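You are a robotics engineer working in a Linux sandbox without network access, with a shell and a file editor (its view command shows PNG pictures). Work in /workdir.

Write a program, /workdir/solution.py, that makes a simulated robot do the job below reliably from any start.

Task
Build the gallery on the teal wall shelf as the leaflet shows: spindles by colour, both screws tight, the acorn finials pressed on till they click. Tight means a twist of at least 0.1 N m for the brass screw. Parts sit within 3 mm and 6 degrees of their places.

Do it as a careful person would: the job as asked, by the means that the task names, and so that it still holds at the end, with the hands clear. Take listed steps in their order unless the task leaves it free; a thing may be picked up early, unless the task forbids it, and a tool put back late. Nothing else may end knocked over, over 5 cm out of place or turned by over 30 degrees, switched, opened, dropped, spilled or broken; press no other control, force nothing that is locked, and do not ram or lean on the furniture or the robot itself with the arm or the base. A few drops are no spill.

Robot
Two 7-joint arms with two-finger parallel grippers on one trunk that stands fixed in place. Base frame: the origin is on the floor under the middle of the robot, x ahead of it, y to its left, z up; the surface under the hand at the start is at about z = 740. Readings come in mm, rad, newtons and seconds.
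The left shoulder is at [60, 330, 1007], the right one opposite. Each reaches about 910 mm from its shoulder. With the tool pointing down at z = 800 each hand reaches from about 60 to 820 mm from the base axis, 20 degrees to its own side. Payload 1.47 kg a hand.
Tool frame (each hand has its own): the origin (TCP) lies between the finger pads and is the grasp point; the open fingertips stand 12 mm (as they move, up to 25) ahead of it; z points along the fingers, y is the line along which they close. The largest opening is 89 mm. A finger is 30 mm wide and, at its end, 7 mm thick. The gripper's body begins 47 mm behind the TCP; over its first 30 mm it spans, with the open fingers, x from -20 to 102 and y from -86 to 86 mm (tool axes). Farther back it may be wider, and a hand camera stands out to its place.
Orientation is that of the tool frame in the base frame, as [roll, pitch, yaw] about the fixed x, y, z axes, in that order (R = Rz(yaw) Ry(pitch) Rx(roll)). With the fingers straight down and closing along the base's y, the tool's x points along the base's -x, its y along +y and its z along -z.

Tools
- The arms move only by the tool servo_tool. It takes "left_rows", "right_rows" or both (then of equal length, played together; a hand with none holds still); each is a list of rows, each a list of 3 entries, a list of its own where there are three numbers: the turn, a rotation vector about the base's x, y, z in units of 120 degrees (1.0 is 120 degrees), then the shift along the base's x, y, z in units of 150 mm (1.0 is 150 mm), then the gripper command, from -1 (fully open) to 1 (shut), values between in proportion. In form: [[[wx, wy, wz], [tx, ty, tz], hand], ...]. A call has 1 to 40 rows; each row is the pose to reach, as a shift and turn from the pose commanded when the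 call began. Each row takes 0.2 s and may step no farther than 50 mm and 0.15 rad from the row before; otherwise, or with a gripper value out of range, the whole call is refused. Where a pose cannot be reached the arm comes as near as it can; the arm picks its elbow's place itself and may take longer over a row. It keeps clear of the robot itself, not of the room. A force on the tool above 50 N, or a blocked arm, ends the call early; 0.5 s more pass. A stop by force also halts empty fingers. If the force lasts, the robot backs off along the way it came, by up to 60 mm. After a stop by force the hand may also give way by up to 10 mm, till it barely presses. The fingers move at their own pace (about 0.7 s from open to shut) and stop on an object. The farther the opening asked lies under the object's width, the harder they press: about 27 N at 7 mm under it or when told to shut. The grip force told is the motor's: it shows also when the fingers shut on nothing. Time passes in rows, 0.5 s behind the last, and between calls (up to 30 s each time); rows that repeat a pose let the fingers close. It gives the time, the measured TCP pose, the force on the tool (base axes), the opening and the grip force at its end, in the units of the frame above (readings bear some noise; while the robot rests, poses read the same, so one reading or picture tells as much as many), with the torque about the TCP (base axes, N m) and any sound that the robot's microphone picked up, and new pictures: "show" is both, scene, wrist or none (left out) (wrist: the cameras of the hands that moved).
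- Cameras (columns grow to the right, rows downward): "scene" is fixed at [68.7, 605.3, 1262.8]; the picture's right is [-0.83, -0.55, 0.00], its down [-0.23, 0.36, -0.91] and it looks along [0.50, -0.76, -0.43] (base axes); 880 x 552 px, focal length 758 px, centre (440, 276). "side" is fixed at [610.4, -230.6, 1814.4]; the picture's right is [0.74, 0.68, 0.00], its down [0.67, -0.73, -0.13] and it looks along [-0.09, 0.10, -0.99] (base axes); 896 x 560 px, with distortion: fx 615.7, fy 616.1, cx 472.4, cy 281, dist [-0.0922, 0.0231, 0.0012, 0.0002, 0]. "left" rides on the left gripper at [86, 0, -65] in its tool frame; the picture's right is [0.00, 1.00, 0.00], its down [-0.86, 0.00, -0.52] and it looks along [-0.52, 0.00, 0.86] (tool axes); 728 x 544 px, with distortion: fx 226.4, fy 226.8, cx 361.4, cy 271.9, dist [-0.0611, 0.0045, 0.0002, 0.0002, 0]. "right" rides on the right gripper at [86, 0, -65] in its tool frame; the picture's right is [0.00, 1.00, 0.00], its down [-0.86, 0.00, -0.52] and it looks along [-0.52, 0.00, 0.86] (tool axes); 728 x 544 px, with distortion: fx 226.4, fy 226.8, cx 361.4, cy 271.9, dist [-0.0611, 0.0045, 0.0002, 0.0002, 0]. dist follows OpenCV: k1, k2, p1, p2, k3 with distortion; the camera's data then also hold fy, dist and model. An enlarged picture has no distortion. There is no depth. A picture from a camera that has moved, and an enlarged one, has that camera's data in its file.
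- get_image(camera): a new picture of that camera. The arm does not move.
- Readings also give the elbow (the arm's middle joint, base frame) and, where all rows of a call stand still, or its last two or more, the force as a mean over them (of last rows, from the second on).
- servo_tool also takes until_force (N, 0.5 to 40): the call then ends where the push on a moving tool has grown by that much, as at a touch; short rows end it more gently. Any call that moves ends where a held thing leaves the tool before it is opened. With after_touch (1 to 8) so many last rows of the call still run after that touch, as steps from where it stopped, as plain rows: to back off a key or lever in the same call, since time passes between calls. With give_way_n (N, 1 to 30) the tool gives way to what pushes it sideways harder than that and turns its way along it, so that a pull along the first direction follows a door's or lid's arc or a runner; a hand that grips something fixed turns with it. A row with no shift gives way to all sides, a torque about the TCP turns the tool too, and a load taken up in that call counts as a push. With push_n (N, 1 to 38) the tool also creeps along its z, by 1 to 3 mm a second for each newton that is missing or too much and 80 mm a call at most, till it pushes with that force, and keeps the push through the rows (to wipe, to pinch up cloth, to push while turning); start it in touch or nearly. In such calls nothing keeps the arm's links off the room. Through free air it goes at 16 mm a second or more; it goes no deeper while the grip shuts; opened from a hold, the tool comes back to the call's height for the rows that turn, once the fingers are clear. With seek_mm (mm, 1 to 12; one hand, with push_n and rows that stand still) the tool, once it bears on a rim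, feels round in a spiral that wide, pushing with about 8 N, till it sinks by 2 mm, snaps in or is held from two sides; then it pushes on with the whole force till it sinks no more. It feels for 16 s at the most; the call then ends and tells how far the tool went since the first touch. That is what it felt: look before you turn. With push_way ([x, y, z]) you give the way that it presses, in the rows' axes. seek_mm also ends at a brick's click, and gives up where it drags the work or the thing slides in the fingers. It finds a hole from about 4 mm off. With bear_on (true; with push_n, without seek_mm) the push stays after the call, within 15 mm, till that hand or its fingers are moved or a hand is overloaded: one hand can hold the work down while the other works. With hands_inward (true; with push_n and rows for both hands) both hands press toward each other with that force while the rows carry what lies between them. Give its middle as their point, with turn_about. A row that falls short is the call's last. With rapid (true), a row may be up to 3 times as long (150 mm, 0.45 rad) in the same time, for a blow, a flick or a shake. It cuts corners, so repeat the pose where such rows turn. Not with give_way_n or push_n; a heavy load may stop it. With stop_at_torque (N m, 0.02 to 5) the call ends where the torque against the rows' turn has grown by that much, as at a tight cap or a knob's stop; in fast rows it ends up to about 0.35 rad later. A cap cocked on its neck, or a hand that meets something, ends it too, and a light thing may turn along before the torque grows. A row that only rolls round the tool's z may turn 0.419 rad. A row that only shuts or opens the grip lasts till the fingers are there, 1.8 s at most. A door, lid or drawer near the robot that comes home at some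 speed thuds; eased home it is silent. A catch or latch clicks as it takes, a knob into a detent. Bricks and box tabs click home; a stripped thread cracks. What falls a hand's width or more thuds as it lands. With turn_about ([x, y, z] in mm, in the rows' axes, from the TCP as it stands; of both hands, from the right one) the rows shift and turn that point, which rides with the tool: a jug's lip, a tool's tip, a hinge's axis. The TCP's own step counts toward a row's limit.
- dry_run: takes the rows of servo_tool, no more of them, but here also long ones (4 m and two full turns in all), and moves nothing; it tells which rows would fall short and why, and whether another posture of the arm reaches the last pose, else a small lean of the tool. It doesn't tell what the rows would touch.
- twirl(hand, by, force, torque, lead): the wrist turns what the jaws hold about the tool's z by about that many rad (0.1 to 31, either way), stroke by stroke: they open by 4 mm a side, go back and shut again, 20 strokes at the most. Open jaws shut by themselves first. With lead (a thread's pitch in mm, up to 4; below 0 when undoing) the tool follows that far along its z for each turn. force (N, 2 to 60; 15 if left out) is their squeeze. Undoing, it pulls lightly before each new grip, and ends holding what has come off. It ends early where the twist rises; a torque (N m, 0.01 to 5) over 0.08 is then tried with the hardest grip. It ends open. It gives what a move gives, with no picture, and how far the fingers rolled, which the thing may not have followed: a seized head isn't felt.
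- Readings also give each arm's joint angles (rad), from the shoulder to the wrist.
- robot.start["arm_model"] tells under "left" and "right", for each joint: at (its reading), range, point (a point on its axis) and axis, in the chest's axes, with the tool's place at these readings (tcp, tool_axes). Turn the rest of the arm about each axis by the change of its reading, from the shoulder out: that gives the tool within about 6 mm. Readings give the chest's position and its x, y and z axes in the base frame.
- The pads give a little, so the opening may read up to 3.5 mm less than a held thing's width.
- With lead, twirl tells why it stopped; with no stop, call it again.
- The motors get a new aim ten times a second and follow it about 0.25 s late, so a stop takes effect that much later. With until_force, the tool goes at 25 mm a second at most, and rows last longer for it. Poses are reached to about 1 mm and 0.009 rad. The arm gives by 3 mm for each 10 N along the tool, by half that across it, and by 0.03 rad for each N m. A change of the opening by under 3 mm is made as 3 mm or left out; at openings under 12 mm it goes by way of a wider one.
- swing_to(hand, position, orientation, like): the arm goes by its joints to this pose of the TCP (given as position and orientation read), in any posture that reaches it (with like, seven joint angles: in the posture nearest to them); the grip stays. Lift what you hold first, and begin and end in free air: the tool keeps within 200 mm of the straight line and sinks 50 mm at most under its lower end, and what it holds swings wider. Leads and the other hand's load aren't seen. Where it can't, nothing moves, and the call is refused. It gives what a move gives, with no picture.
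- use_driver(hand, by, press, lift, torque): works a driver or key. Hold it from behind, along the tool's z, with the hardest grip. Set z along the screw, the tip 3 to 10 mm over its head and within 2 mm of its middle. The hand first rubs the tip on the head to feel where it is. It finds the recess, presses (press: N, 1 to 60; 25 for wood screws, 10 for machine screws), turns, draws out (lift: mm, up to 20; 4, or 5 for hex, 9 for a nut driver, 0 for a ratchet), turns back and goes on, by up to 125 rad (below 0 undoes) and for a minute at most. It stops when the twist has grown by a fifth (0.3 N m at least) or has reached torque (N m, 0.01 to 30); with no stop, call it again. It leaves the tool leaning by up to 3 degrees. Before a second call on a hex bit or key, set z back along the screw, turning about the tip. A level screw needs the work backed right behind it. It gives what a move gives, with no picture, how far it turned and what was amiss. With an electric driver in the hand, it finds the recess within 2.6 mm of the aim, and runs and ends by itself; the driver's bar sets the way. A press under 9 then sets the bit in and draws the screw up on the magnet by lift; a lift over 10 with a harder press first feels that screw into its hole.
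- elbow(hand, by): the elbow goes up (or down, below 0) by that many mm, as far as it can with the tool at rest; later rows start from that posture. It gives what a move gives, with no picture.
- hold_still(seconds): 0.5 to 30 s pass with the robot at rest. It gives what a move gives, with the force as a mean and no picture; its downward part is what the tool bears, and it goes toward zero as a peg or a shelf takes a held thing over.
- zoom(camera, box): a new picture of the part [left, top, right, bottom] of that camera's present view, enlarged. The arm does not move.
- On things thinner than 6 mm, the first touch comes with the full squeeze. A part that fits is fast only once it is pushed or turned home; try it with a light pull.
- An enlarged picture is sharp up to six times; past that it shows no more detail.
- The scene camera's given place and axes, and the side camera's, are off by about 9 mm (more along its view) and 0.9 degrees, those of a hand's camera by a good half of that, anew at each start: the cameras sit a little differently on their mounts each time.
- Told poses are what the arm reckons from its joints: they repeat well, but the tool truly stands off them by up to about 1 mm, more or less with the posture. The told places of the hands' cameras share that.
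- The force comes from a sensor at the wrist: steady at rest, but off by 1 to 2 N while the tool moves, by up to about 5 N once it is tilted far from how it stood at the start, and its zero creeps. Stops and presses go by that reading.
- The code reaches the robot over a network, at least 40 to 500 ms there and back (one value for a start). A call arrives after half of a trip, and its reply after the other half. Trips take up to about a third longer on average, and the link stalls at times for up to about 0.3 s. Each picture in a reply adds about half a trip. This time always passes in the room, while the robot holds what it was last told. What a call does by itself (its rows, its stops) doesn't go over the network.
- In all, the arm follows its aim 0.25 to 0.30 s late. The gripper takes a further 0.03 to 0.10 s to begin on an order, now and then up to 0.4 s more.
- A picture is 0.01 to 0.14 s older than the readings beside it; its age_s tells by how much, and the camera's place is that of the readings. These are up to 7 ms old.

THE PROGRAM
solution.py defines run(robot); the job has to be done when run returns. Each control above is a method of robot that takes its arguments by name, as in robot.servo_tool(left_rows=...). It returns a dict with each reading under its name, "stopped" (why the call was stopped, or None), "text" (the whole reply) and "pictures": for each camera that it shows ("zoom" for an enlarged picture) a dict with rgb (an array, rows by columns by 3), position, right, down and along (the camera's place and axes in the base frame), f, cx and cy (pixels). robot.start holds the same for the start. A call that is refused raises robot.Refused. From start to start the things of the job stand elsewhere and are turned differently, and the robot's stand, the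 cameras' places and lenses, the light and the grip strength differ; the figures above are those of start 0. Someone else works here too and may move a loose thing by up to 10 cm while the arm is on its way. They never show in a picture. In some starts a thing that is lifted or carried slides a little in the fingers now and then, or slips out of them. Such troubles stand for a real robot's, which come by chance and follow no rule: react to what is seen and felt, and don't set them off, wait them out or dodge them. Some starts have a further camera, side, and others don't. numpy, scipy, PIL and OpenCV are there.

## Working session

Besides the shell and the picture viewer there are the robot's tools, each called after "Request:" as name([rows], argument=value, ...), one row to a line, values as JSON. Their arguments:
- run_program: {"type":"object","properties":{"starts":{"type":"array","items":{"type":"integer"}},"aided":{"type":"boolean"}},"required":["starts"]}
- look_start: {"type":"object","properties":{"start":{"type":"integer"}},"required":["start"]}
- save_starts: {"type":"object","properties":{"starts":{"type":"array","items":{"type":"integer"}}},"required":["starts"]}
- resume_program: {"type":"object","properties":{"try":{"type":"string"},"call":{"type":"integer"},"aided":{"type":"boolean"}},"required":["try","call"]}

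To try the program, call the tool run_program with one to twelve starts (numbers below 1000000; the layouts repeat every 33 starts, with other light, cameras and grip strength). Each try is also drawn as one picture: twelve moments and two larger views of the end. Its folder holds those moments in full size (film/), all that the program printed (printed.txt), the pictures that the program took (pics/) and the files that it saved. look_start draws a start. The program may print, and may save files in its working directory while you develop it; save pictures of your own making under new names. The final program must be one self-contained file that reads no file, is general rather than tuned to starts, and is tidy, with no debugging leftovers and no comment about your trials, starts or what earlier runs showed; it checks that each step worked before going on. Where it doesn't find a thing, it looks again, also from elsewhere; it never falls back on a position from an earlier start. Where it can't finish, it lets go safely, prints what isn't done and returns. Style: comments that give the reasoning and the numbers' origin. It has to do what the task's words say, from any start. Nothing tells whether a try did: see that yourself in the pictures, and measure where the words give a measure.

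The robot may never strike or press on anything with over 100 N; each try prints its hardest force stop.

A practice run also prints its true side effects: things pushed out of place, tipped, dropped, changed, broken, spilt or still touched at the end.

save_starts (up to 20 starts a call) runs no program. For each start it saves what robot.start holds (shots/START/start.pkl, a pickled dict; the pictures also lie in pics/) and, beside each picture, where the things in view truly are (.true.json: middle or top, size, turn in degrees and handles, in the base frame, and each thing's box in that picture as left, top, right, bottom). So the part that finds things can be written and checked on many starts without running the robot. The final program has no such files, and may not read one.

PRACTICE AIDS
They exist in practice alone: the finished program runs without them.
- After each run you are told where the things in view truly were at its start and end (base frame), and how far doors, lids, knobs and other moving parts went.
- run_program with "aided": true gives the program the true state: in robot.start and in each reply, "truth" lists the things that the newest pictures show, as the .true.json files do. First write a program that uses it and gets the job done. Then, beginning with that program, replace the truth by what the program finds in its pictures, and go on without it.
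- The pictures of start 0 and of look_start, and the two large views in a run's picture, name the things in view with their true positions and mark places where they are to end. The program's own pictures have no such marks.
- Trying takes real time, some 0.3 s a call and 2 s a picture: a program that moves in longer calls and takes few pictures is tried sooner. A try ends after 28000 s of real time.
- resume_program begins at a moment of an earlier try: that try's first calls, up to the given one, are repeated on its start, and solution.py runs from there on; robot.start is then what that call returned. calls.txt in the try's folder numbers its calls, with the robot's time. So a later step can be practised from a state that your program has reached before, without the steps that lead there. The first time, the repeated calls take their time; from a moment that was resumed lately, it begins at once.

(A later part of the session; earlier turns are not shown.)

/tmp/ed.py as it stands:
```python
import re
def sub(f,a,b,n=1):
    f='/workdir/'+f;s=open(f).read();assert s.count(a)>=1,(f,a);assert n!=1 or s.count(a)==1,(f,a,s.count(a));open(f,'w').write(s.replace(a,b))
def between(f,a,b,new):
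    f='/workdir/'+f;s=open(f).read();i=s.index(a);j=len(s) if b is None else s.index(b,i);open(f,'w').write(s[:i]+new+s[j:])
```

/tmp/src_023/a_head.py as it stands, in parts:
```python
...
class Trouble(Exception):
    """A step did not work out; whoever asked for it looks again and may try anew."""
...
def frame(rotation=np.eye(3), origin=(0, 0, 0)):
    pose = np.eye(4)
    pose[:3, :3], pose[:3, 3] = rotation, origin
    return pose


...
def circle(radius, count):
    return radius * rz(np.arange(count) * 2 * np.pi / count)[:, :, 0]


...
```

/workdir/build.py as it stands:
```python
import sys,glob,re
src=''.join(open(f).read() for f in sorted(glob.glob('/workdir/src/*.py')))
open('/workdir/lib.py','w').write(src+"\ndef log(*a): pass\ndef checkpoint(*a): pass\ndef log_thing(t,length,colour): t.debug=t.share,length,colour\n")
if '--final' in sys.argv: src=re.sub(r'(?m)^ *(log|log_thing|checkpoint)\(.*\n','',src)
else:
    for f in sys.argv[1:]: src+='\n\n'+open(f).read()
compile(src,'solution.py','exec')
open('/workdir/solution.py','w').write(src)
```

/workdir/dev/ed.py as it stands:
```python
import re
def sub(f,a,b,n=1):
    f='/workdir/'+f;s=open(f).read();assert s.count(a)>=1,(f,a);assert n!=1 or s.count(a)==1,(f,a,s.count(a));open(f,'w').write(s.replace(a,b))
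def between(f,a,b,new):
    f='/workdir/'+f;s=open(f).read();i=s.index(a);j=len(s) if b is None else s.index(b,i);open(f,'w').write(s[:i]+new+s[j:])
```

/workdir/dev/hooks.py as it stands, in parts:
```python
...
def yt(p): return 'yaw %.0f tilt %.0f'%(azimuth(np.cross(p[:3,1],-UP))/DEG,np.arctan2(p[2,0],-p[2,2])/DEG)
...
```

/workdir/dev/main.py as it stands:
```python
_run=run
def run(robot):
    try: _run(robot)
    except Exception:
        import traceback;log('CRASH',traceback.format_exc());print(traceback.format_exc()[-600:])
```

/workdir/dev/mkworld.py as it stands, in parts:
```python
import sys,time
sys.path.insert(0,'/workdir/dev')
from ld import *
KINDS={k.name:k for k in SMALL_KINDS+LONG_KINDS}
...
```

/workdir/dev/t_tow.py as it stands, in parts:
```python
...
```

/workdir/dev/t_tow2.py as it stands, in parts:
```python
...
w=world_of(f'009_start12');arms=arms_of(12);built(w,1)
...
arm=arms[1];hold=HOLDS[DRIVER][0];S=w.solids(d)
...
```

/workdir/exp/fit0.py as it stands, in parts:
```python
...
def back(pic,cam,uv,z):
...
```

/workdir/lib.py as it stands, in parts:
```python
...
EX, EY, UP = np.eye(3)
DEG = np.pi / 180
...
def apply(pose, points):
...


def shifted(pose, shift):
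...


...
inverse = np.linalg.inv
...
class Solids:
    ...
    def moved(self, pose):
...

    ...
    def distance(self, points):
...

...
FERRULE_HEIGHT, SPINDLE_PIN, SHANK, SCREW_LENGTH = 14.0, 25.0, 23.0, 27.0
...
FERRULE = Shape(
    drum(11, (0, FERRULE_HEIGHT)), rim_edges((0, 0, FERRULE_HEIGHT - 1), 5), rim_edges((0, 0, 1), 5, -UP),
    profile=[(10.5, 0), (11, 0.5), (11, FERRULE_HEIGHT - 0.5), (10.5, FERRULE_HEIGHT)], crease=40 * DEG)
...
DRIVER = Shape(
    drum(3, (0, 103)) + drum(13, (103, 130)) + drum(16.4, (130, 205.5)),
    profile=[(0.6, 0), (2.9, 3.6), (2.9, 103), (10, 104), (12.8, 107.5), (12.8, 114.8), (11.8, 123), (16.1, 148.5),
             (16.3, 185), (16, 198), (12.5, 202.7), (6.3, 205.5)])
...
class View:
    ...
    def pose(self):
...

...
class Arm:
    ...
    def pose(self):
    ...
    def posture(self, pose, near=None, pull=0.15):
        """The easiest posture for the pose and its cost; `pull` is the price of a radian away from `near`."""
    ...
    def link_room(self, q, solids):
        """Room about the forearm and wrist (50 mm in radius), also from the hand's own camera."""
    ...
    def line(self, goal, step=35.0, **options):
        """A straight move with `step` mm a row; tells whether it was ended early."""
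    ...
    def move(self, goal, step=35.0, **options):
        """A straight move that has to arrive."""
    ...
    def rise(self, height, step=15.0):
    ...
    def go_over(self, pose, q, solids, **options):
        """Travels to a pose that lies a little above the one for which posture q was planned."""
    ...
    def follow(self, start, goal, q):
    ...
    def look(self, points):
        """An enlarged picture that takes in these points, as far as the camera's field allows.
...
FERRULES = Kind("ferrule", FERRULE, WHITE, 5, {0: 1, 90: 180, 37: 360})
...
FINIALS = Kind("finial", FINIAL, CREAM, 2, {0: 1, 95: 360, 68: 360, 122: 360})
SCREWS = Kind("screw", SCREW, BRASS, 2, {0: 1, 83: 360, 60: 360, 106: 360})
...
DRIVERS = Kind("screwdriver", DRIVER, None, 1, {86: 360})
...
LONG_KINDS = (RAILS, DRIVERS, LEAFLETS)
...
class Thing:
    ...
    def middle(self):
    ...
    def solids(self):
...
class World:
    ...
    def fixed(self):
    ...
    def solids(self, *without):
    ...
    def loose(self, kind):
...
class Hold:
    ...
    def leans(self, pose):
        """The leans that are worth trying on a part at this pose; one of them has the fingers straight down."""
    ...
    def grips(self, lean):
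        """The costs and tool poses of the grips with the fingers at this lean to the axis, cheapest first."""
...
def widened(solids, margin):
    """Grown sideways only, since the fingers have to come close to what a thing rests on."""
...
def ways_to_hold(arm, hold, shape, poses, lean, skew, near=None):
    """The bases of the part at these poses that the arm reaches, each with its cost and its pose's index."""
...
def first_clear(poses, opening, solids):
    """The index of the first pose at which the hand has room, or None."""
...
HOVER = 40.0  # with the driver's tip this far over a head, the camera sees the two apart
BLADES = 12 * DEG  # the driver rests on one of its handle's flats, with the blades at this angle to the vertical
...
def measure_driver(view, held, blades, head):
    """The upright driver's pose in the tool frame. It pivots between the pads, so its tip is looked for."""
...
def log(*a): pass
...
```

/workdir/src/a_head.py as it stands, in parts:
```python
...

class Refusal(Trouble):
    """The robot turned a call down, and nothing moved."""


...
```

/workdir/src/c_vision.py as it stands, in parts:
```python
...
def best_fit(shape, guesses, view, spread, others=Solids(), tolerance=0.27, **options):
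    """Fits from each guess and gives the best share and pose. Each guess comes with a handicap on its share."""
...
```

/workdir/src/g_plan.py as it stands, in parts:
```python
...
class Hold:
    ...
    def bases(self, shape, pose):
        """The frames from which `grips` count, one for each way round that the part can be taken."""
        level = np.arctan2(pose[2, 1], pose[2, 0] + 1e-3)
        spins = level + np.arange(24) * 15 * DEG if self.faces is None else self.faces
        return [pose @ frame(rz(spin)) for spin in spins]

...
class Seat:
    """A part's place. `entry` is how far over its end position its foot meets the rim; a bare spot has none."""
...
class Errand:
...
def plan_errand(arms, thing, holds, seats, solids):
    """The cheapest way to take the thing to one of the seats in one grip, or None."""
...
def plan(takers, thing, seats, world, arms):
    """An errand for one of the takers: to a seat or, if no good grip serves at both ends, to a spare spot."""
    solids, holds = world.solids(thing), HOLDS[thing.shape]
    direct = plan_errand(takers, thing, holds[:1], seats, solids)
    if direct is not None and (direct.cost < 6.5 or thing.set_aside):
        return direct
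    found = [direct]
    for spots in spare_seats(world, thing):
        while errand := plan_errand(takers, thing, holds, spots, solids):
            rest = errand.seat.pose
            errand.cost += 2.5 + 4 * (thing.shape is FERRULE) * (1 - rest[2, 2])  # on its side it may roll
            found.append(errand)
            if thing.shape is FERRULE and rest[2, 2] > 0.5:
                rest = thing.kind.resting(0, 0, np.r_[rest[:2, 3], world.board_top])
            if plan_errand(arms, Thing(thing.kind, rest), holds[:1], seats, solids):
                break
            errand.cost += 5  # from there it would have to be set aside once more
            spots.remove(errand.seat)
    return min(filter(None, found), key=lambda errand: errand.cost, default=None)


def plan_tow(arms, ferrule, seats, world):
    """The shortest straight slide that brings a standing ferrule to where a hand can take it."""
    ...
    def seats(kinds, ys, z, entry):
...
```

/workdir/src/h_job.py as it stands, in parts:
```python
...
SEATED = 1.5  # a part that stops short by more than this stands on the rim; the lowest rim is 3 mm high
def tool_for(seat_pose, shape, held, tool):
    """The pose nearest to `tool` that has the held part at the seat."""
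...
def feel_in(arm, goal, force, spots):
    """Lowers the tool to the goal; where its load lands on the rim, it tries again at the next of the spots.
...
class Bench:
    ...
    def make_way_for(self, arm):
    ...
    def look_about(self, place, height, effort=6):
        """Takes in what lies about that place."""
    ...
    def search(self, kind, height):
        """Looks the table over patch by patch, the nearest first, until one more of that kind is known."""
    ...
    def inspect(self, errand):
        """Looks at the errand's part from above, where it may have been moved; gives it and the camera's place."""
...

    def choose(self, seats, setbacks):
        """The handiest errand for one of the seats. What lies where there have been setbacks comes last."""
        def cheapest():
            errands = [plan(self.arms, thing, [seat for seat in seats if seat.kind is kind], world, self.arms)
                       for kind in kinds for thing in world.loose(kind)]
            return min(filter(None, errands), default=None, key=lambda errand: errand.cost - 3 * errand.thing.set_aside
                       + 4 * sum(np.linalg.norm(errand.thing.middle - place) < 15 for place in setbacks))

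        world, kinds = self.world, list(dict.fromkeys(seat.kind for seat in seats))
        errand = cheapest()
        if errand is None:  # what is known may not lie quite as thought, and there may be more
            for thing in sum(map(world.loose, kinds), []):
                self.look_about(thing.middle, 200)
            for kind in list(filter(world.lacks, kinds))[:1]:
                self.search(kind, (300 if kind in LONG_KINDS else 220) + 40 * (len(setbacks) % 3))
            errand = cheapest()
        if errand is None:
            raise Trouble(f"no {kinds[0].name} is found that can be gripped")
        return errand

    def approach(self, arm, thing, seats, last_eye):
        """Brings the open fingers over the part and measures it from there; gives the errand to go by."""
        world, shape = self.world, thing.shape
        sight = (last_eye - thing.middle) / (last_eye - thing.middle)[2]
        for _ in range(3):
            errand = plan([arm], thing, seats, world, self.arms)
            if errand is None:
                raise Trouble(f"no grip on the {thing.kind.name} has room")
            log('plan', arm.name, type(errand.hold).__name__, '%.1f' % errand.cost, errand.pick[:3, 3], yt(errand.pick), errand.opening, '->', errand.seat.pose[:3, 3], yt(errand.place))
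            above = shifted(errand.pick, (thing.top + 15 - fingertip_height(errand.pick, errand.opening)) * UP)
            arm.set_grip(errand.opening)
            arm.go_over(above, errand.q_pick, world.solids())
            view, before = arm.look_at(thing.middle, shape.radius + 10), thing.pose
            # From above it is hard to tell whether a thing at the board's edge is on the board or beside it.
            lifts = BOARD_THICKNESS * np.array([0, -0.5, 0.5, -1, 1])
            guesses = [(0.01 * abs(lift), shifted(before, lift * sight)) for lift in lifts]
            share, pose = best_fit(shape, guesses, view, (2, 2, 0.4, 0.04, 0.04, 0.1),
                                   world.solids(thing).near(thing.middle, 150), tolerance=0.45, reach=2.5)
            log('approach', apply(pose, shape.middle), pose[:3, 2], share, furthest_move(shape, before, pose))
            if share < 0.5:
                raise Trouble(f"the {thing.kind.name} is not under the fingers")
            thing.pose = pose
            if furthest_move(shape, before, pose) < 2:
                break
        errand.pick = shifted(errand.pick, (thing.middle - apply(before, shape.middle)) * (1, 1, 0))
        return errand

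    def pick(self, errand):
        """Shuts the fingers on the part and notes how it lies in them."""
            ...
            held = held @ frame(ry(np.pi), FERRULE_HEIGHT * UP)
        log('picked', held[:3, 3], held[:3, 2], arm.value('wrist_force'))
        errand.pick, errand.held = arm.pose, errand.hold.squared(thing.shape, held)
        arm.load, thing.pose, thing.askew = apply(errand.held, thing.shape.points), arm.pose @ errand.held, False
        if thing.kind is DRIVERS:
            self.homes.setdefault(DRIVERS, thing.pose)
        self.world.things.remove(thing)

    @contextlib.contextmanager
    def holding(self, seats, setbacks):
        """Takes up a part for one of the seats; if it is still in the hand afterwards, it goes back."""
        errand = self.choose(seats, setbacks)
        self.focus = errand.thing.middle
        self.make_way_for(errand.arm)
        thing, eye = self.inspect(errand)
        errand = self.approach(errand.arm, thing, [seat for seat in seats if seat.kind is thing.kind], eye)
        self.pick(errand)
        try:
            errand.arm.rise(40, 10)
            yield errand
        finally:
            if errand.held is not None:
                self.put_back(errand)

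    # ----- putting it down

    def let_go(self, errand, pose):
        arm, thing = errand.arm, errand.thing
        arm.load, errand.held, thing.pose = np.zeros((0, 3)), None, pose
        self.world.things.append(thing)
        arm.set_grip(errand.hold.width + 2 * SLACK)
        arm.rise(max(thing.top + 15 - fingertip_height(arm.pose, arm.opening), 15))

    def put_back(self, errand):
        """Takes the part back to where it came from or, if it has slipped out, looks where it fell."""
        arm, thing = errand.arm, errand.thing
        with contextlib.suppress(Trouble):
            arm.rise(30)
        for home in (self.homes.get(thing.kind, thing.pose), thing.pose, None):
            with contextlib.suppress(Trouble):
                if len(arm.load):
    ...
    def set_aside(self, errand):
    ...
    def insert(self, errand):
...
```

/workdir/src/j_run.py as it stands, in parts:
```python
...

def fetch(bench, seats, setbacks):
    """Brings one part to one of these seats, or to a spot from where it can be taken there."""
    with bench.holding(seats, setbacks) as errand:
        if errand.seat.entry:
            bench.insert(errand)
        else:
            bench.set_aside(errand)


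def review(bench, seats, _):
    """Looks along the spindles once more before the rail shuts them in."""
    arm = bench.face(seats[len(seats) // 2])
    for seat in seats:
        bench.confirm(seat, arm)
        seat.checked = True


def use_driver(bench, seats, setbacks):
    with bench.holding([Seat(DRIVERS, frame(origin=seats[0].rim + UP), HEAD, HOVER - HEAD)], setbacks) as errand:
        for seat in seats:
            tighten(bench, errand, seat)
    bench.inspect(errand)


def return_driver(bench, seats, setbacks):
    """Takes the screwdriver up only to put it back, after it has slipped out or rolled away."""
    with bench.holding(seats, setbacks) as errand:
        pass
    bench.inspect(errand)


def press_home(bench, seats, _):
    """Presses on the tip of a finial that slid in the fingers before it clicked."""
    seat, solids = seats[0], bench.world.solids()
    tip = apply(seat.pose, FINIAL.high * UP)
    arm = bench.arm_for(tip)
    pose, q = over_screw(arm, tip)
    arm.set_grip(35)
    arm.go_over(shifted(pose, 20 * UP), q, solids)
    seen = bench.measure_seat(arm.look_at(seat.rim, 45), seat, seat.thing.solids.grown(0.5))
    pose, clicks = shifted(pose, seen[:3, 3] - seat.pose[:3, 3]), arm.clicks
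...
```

```bash
cd /workdir/dev; cat >> t_tow2.py <<'EOF'
for o in w.things: print(o.kind.name,apply(inverse(w.shelf),o.middle).round(),o.pose[:3,2].round(2),len(o.solids.poses))
print(len(w.fixed.poses))
for lean in hold.leans(d.pose):
    c,g=hold.grips(lean)
    for cost,base,_ in ways_to_hold(arm,hold,DRIVER,[d.pose],lean,0.3):
        i=first_clear(base@g,41,widened(S,1)+d.solids)
        p=base@g[i or 0];q=arm.posture(p)[0]
        print(lean/DEG,yt(p),p[2,1],cost,i,p[:3,3],q,None if q is None else (arm.link_room(q,S),arm.follow(p,shifted(p,60*UP),q)))
EOF
python3 t_tow2.py | tail -26
```

```text
yaw   75 tilt   75 1.6 54.00517314893063 117.70412715201655 [ 0.02  1.14  0.14  0.92  1.37  1.09 -1.98] True
yaw   60 tilt   75 1.6 46.41693373562247 98.14242391763361 [ 0.34  0.94 -0.29  1.28  1.93  1.   -2.13] True
yaw  -30 tilt   75 1.6 33.3190402464575 78.19061273859518 [ 0.81  1.07 -0.45  1.1  -1.22  0.83  2.03] True
rail [-110.  -34.  -11.] [-0.   -0.01  1.  ] 1
screwdriver [ 116. -288.   -4.] [-0. -1.  0.] 3
leaflet [285. -65. 100.] [ 0.51 -0.01  0.86] 1
finial [  71. -331.  -10.] [ 0.15 -0.99 -0.09] 3
post [  -0. -135.   28.] [0. 0. 1.] 2
blue spindle [-93. 294.  25.] [0. 0. 1.] 3
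post [ -0. 135.  28.] [0. 0. 1.] 2
ferrule [156. -32. -22.] [-0. -0.  1.] 1
ferrule [-175. -296.  -13.] [ 0. -0.  1.] 1
finial [ -19. -331.  -10.] [-0.06  0.99 -0.09] 3
ferrule [-187. -407.  -17.] [-0.19 -0.53  0.83] 1
orange spindle [-23. 324.  25.] [0. 0. 1.] 3
ferrule [ -20. -431.  -22.] [-0.  0.  1.] 1
orange spindle [-93. 239.  25.] [0. 0. 1.] 3
ferrule [  54. -218.  -13.] [ 0. -0.  1.] 1
blue spindle [-23. 269.  26.] [ 0. -0.  1.] 3
screw [ -42. -219.  -16.] [-0.91 -0.39  0.12] 2
screw [  13. -270.   -7.] [ 0. -0.  1.] 2
yellow spindle [-95. 347.  26.] [0. 0. 1.] 3
12
68.0 yaw  -90 tilt  -22 -0.25881904265006894 1.9855660275324392 None [ 772.   -373.52  774.88] [-0.18  0.97  0.02  1.22  0.56  0.84  1.  ] (np.float64(149.67302191791555), array([-0.17,  0.87,  0.  ,  1.22,  0.53,  0.93,  1.05]))
75.0 yaw  -90 tilt  -15 -0.25881904265006894 1.7853977935367624 None [ 771.89 -372.28  775.28] [-0.11  0.93 -0.02  1.28  0.46  0.75  1.1 ] (np.float64(146.82115476718388), array([-0.1 ,  0.83, -0.04,  1.28,  0.44,  0.85,  1.15]))
75.0 yaw  -90 tilt  -15 -2.2820476848240454e-08 2.3821304684844016 67 [ 774.56 -375.48  781.76] [-0.14  1.29 -0.01  0.54  0.28  1.36  1.36] (np.float64(138.90619205244505), None)
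```

```bash
cd /workdir/dev; python3 - <<'EOF'
from ed import *
sub('src/g_plan.py','''        spins = level + np.arange(24) * 15 * DEG if self.faces is None else self.faces''','''        step = 15 if abs(pose[2, 2]) > 0.9 else 7.5  # on a lying part only a few are of use
        spins = level + np.arange(0, 360, step) * DEG if self.faces is None else self.faces''')
sub('src/g_plan.py','''            if plan_errand(arms, Thing(thing.kind, rest), holds[:1], seats, solids):''','''            if not seats or plan_errand(arms, Thing(thing.kind, rest), holds[:1], seats, solids):''')
between('src/h_job.py','    def choose(self, seats, setbacks):','    def approach(self','''    def choose(self, seats, setbacks):
        """The handiest errand for one of the seats. What lies where there have been setbacks comes last."""
        def wanted():
            return [thing for kind in kinds for thing in world.loose(kind)]

        def cheapest(things, seats):
            errands = [plan(self.arms, thing, [seat for seat in seats if seat.kind is thing.kind], world, self.arms)
                       for thing in things]
            return min(filter(None, errands), default=None, key=lambda errand: errand.cost - 3 * errand.thing.set_aside
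                       + 4 * sum(np.linalg.norm(errand.thing.middle - place) < 15 for place in setbacks))

        world, kinds = self.world, list(dict.fromkeys(seat.kind for seat in seats))
        errand = cheapest(wanted(), seats)
        if errand is None:  # what is known may not lie quite as thought, and there may be more
            for thing in wanted():
                self.look_about(thing.middle, 200)
            for kind in list(filter(world.lacks, kinds))[:1]:
                self.search(kind, (300 if kind in LONG_KINDS else 220) + 40 * (len(setbacks) % 3))
            errand = cheapest(wanted(), seats)
        if errand is None:  # a neighbour may be in the fingers' way
            errand = cheapest([other for kind in (FERRULES, SCREWS, FINIALS) for other in world.loose(kind) if any(
                0 < thing.solids.distance(other.middle[None])[0] < 45 for thing in wanted())], [])
        if errand is None:
            raise NoGrip(f"no {kinds[0].name} is found that can be gripped")
        return errand

''')
between('src/h_job.py','    @contextlib.contextmanager','    # ----- putting it down','''    @contextlib.contextmanager
    def holding(self, seats, setbacks):
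        """Takes up a part for one of the seats, if need be after setting it or a neighbour aside.

        If it is still in the hand afterwards, it goes back.
        """
        for _ in range(4):
            errand = self.choose(seats, setbacks)
            self.focus = errand.thing.middle
            self.make_way_for(errand.arm)
            thing, eye = self.inspect(errand)
            errand = self.approach(errand.arm, thing, [seat for seat in seats if seat.kind is thing.kind], eye)
            self.pick(errand)
            try:
                errand.arm.rise(40, 10)
                if errand.seat in seats:
                    yield errand
                    return
                self.set_aside(errand)
            finally:
                if errand.held is not None:
                    self.put_back(errand)
        raise Trouble(f"no grip takes a {seats[0].kind.name} to its place")

''')
sub('src/a_head.py','''class Refusal(Trouble):''','''class NoGrip(Trouble):
    """No hand gets at any part of the kind that is wanted."""


class Refusal(Trouble):''')
between('src/j_run.py','def fetch(bench','def review(','''def fetch(bench, seats, setbacks):
    """Brings one part to one of these seats."""
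    try:
        with bench.holding(seats, setbacks) as errand:
            bench.insert(errand)
    except NoGrip:
        standing = [thing for thing in bench.world.loose(seats[0].kind) if thing.kind is FERRULES and abs(thing.pose[2, 2]) > 0.95]
        if not standing:
            raise
        tow(bench, standing[len(setbacks) % len(standing)], seats, setbacks)


def tow(bench, ferrule, seats, setbacks):
    """Slides a ferrule out from behind the backboard, with the screwdriver's tip in its bore."""
    slide, solids = plan_tow(bench.arms, ferrule, seats, bench.world), bench.world.solids(ferrule)
    hook = Seat(DRIVERS, frame(origin=ferrule.middle - 3 * UP), FERRULE_HEIGHT / 2 + 3, HOVER)
    log('TOW', ferrule.middle, slide)
    with bench.holding([hook], setbacks) as errand:
        arm = errand.arm
        arm.go_over(shifted(tool_for(hook.pose, DRIVER, errand.held, errand.place), hook.hover), errand.q_place, solids)
        for _ in range(2):
            view = arm.look(np.vstack([apply(arm.pose @ errand.held, [(0, 0, 0), (0, 0, 118)]), hook.rim + circle(25, 8)]))
            errand.held = measure_driver(view, errand.held, BLADES, hook.rim)
            guesses = [(0, shifted(ferrule.pose, way)) for way in (0 * UP, *circle(4, 6))]
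            share, pose = best_fit(FERRULE, guesses, view, (2, 2, 0.2, 0.005, 0.005, 0.01),
                                   solids + DRIVER.solids.moved(view.tool @ errand.held), tolerance=0.45, reach=2.5)
            log('ferrule', share, pose[:3, 3] - ferrule.pose[:3, 3])
            if share < 0.6:
                raise Trouble("the ferrule is not under the screwdriver")
            goal = tool_for(shifted(hook.pose, pose[:3, 3] - ferrule.pose[:3, 3]), DRIVER, errand.held, arm.aimed)
            arm.move(shifted(goal, hook.hover))
        arm.move(shifted(goal, (hook.entry + 3) * UP), 6)
        if feel_in(arm, shifted(goal, 3 * UP), 2.5, range(0, 60, 12)) > SEATED:
            raise Trouble("the screwdriver's tip does not go into the ferrule")
        start = arm.pose
        arm.line(shifted(start, slide + UP), 6, until_force=6)
        ferrule.pose = shifted(pose, (arm.pose[:3, 3] - start[:3, 3]) * (1, 1, 0))
        log('towed', arm.pose[:3, 3] - start[:3, 3], arm.reply['stopped'])
        arm.rise(15, 3)
    bench.look_about(ferrule.middle, 200)


''')
EOF
grep -n "def best_fit" -A32 ../src/c_vision.py
```

```text
198:def best_fit(shape, guesses, view, spread, others=Solids(), tolerance=0.27, **options):
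199-    """Fits from each guess and gives the best share and pose. Each guess comes with a handicap on its share."""
200-    best = -np.inf, 0.0, None
201-    for handicap, guess in sorted(guesses, key=lambda option: option[0]):
202-        if best[0] > 0.99 - handicap:
203-            break
204-        pose = fit(shape, guess, [view], spread, others=others, **options)
205-        share = min(agreement(part, pose, [view], others, tolerance)[0] for part in (shape, *TELLTALES.get(shape, ())))
206-        best = max(best, (share - handicap, share, pose), key=lambda option: option[0])
207-    return best[1:]
208-
209-
210-class Plan:
211-    """Pictures laid flat on a level plane, where moving a thing only shifts its outline.
212-
213-    One picture shows a whole thing as its camera sees it. Several agree only about what lies in the plane.
214-    """
215-
216-    def __init__(self, views, centre, half, step, skip=Solids()):
217-        self.views, self.centre, self.step = views, np.array(centre, float), step
218-        self.eye = views[0].eye if len(views) == 1 else self.centre + 1e5 * UP
219-        self.count = int(half / step)
220-        ticks = np.arange(-self.count, self.count + 1) * step
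221-        self.grid = self.centre + np.stack(np.meshgrid(ticks, ticks, [0.0], indexing="ij"), -1)[:, :, 0]
222-        wanted = skip.distance(self.grid.reshape(-1, 3)).reshape(self.grid.shape[:2]) > 0
223-        self.shown = [view.shows(self.grid) & wanted for view in views]
224-        self.likenesses = {}
225-
226-    def flat(self, view, image):
227-        blur = 0.4 * self.step * view.scale(self.centre)
228-        return sample(cv2.GaussianBlur(image, (0, 0), blur) if blur > 1 else image, view.project(self.grid))
229-
230-    @functools.cached_property
```

```bash
cd /workdir/dev; python3 - <<'EOF'
from ed import *
sub('src/j_run.py','shifted(start, slide + UP)','shifted(start, slide)')
EOF
cd ..; python3 build.py dev/hooks.py dev/main.py; cd dev; (time python3 t_tow.py; python3 t_plan.py 0 1 2 7 | cut -c1-130) > /tmp/a.txt 2>&1 & (time python3 t_plan.py 8 9 10 12 14 18| cut -c1-130) > /tmp/b.txt 2>&1; wait; cat /tmp/a.txt /tmp/b.txt
```

```text
1 [847.08 -59.54 756.69] [139.67 -83.56 -13.  ] [-0. -0.  1.] [('rail', array([-113.,    1.,  -13.])), ('screwdriver', array([ 116., -288.,   -4.])), ('leaflet', array([ 247., -109.,  100.]))]
[-13.89 -78.78   0.  ] 40.87346696853638
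right 4.9739274320911235 yaw  -90 tilt  -15 yaw   15 tilt   75 [ 0.38  1.05 -0.    1.4   0.2  -0.63 -0.13] [ 0.19  0.95  0.06  1.62 -0.03 -0.73 -0.04] True 31.445461591817647
12 [814.78 -61.51 747.36] [155.9  -32.32 -22.01] [-0. -0.  1.] [('rail', array([-110.,  -34.,  -11.])), ('screwdriver', array([ 116., -288.,   -4.])), ('leaflet', array([285., -65., 100.]))]
[40.  0.  0.] 1.5726385116577148
right 5.623450065030142 yaw  -90 tilt  -15 yaw    0 tilt   75 [ 0.9   1.1  -0.57  1.43  0.89 -0.49 -0.13] [ 0.88  1.27 -0.72  1.18  1.04 -0.33 -0.15] True 56.18885535163585

real	1m6.529s
user	1m5.784s
sys	0m0.071s
start 0 [ 555.98 -129.07  769.06]
  screw          [  51. -212.  -16.] tilt  83 RELAY r 6.4 Hold yaw  163 tilt   -0 open 22.8 -> [-84. 125. -17.] yaw  180 tilt   -0
  finial         [  29. -389.  -10.] tilt  95 r 6.0 yaw  -72 tilt   -5 open 33.2 -> 135.0 yaw  -45 tilt   90 [-0.34  0.59 -0.03  1
  finial         [ -26. -424.  -19.] tilt  95 r 6.8 yaw   91 tilt   -5 open 29.2 -> -135.0 yaw   75 tilt   90 [-0.43  0.45  0.02  
  time 22
start 1 [707.41  24.02 769.7 ]
  ferrule        [140. -84. -13.] tilt   0 NO PLAN
  ferrule        [   4. -395.  -13.] tilt   0 r 4.6 yaw  173 tilt  -30 open 34 -> 88.0 yaw -120 tilt  -30 [-0.13  0.65  0.02  1.92
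  finial         [  74. -292.  -10.] tilt  95 r 7.8 yaw  -17 tilt   -0 open 33.2 -> -135.0 yaw   45 tilt   95 [-0.    1.19  0.12  
  finial         [ -48. -382.  -10.] tilt  95 RELAY r 5.2 EndHold yaw   67 tilt    0 open 41 -> [-135.  -18.   -9.] yaw  120 tilt 
      then l 6.3 yaw -150 tilt   -5 open 33.2 -> 135.0 yaw  -45 tilt   90 [ 0.62  0.64 -0.01  1.72 -0.11  0.74 -1.92] [ 0.3   0.65
  time 21
start 2 [658.36  24.22 769.24]
  ferrule        [-203.  -47.  -18.] tilt  90 RELAY r 5.5 Hold yaw   -7 tilt   60 open 34 -> [-144.  -73.  -14.] yaw   30 tilt    
  screw          [ -27. -181.  -16.] tilt  83 RELAY r 6.8 Hold yaw  102 tilt   53 open 18.8 -> [-155.  -14.  -17.] yaw  120 tilt  
  finial         [ -72. -326.  -10.] tilt  95 r 6.1 yaw  114 tilt   -5 open 33.2 -> -135.0 yaw  -30 tilt   90 [ 0.14  0.45 -0.06  
  finial         [  51. -286.  -10.] tilt  95 RELAY r 5.3 EndHold yaw  146 tilt    0 open 41 -> [-155.  -38.   -9.] yaw  -30 tilt 
      then l 6.3 yaw   60 tilt   -5 open 33.2 -> 135.0 yaw  -45 tilt   90 [0.57 0.55 0.03 1.88 0.11 0.71 1.57] [ 0.51  0.6  -0.52 
  time 34
start 7 [ 658.24 -126.4   769.48]
  ferrule        [137. -76. -13.] tilt   0 r 5.3 yaw   -2 tilt   15 open 34 -> -44.0 yaw    0 tilt   15 [ 0.22  1.05 -0.07  1.06 -
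  screw          [  63. -296.  -16.] tilt  83 RELAY r 6.6 Hold yaw -153 tilt   -0 open 18.8 -> [-148.  138.  -17.] yaw  -90 tilt  
  finial         [ -18. -351.  -10.] tilt  95 r 6.2 yaw   80 tilt   -5 open 33.2 -> 135.0 yaw  -45 tilt   90 [-0.23  0.66  0.02  1
  time 17
start 8 [607.5   20.21 768.86]
  ferrule        [-202. -249.  -18.] tilt  90 RELAY l 5.7 Hold yaw    6 tilt   60 open 34 -> [-121. -179.  -14.] yaw  -60 tilt    
  screw          [ -41. -176.  -16.] tilt  83 RELAY r 8.2 EndHold yaw   72 tilt   45 open 39.0 -> [-116.  -14.  -17.] yaw  -30 til
  finial         [ -46. -391.  -10.] tilt  95 r 6.2 yaw  -87 tilt   -5 open 33.2 -> -135.0 yaw   75 tilt   90 [-0.17  0.42  0.05  
  finial         [   5. -418.  -19.] tilt  95 RELAY r 5.1 EndHold yaw   96 tilt    0 open 41 -> [-123.  -40.   -9.] yaw  180 tilt 
      then l 6.4 yaw   90 tilt   -5 open 33.2 -> 135.0 yaw  -45 tilt   90 [0.62 0.47 0.03 2.02 0.1  0.6  2.13] [-1.21  1.7   1.1  
  time 33
start 9 [608.11  70.5  769.93]
  screw          [ 157. -232.  -25.] tilt  83 RELAY r 6.7 EndHold yaw   -0 tilt   15 open 39.0 -> [-129.  -64.  -17.] yaw   30 til
  finial         [  -2. -335.   -6.] tilt   0 r 5.5 yaw  106 tilt  -30 open 33.2 -> 135.0 yaw -105 tilt  -30 [ 0.34  0.56 -0.06  1
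  time 15
start 10 [658.32 -79.7  770.56]
  screw          [ -66. -172.  -16.] tilt  83 RELAY r 5.7 Hold yaw   51 tilt   22 open 22.8 -> [-160.   68.  -17.] yaw   30 tilt  
  finial         [   2. -306.  -10.] tilt  95 RELAY r 5.2 EndHold yaw   49 tilt    0 open 41 -> [-162.   75.   -9.] yaw   90 tilt 
      then r 6.2 yaw    0 tilt   -5 open 33.2 -> -135.0 yaw   45 tilt   90 [0.55 0.59 0.07 1.78 0.02 0.84 0.59] [ 0.33  0.59 -0.48
  finial         [  53. -235.  -10.] tilt  95 RELAY r 5.4 EndHold yaw    1 tilt    0 open 41 -> [-162.   75.   -9.] yaw   90 tilt 
      then l 6.3 yaw    0 tilt   -5 open 33.2 -> 135.0 yaw  -75 tilt   90 [0.59 0.61 0.04 1.75 0.04 0.85 0.59] [ 0.01  0.76  0.06 
  time 25
start 12 [658.88 -29.19 769.36]
  ferrule        [156. -32. -22.] tilt   0 NO PLAN
  finial         [  71. -331.  -10.] tilt  95 RELAY r 5.4 EndHold yaw    8 tilt    0 open 41 -> [-163.   24.   -9.] yaw   90 tilt 
      then r 6.2 yaw    0 tilt   -5 open 33.2 -> -135.0 yaw   45 tilt   90 [0.55 0.6  0.06 1.78 0.02 0.84 0.59] [ 0.49  0.6  -0.52
  finial         [ -19. -331.  -10.] tilt  95 r 6.5 yaw   93 tilt   -5 open 33.2 -> 135.0 yaw  -15 tilt   90 [-0.    0.61 -0.02  1
  time 20
start 14 [609.96 -78.07 769.36]
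  finial         [ -65. -372.  -10.] tilt  95 r 6.3 yaw   98 tilt   -5 open 33.2 -> -135.0 yaw   75 tilt   90 [-0.15  0.38 -0.06  
  finial         [  18. -405.  -14.] tilt  65 r 6.6 yaw  -45 tilt   65 open 33.2 -> 135.0 yaw   60 tilt    0 [ 1.01  1.43 -1.1   2
  time 20
start 18 [ 705.96 -128.79  768.99]
  screw          [  46. -290.  -16.] tilt  83 RELAY r 7.6 Hold yaw -170 tilt    0 open 18.8 -> [-148.  138.  -17.] yaw  -90 tilt  
  finial         [  52. -334.   -6.] tilt   0 r 4.7 yaw -165 tilt  -15 open 33.2 -> -135.0 yaw -135 tilt  -15 [-0.22  0.92  0.01  
  finial         [ -12. -435.  -19.] tilt  95 RELAY r 5.4 EndHold yaw  -69 tilt    0 open 41 -> [-141.  137.   -9.] yaw  -30 tilt 
      then r 6.4 yaw -120 tilt   -5 open 33.2 -> 135.0 yaw  -15 tilt   90 [0.51 0.6  0.06 1.81 0.01 0.66 2.64] [ 0.69  0.85  0.1  
  time 23

real	2m26.122s
user	2m24.641s
sys	0m0.093s
```

```bash
cd /workdir; python3 build.py dev/hooks.py dev/main.py; cp -r src /tmp/src_024
```

```text
(no output)
```

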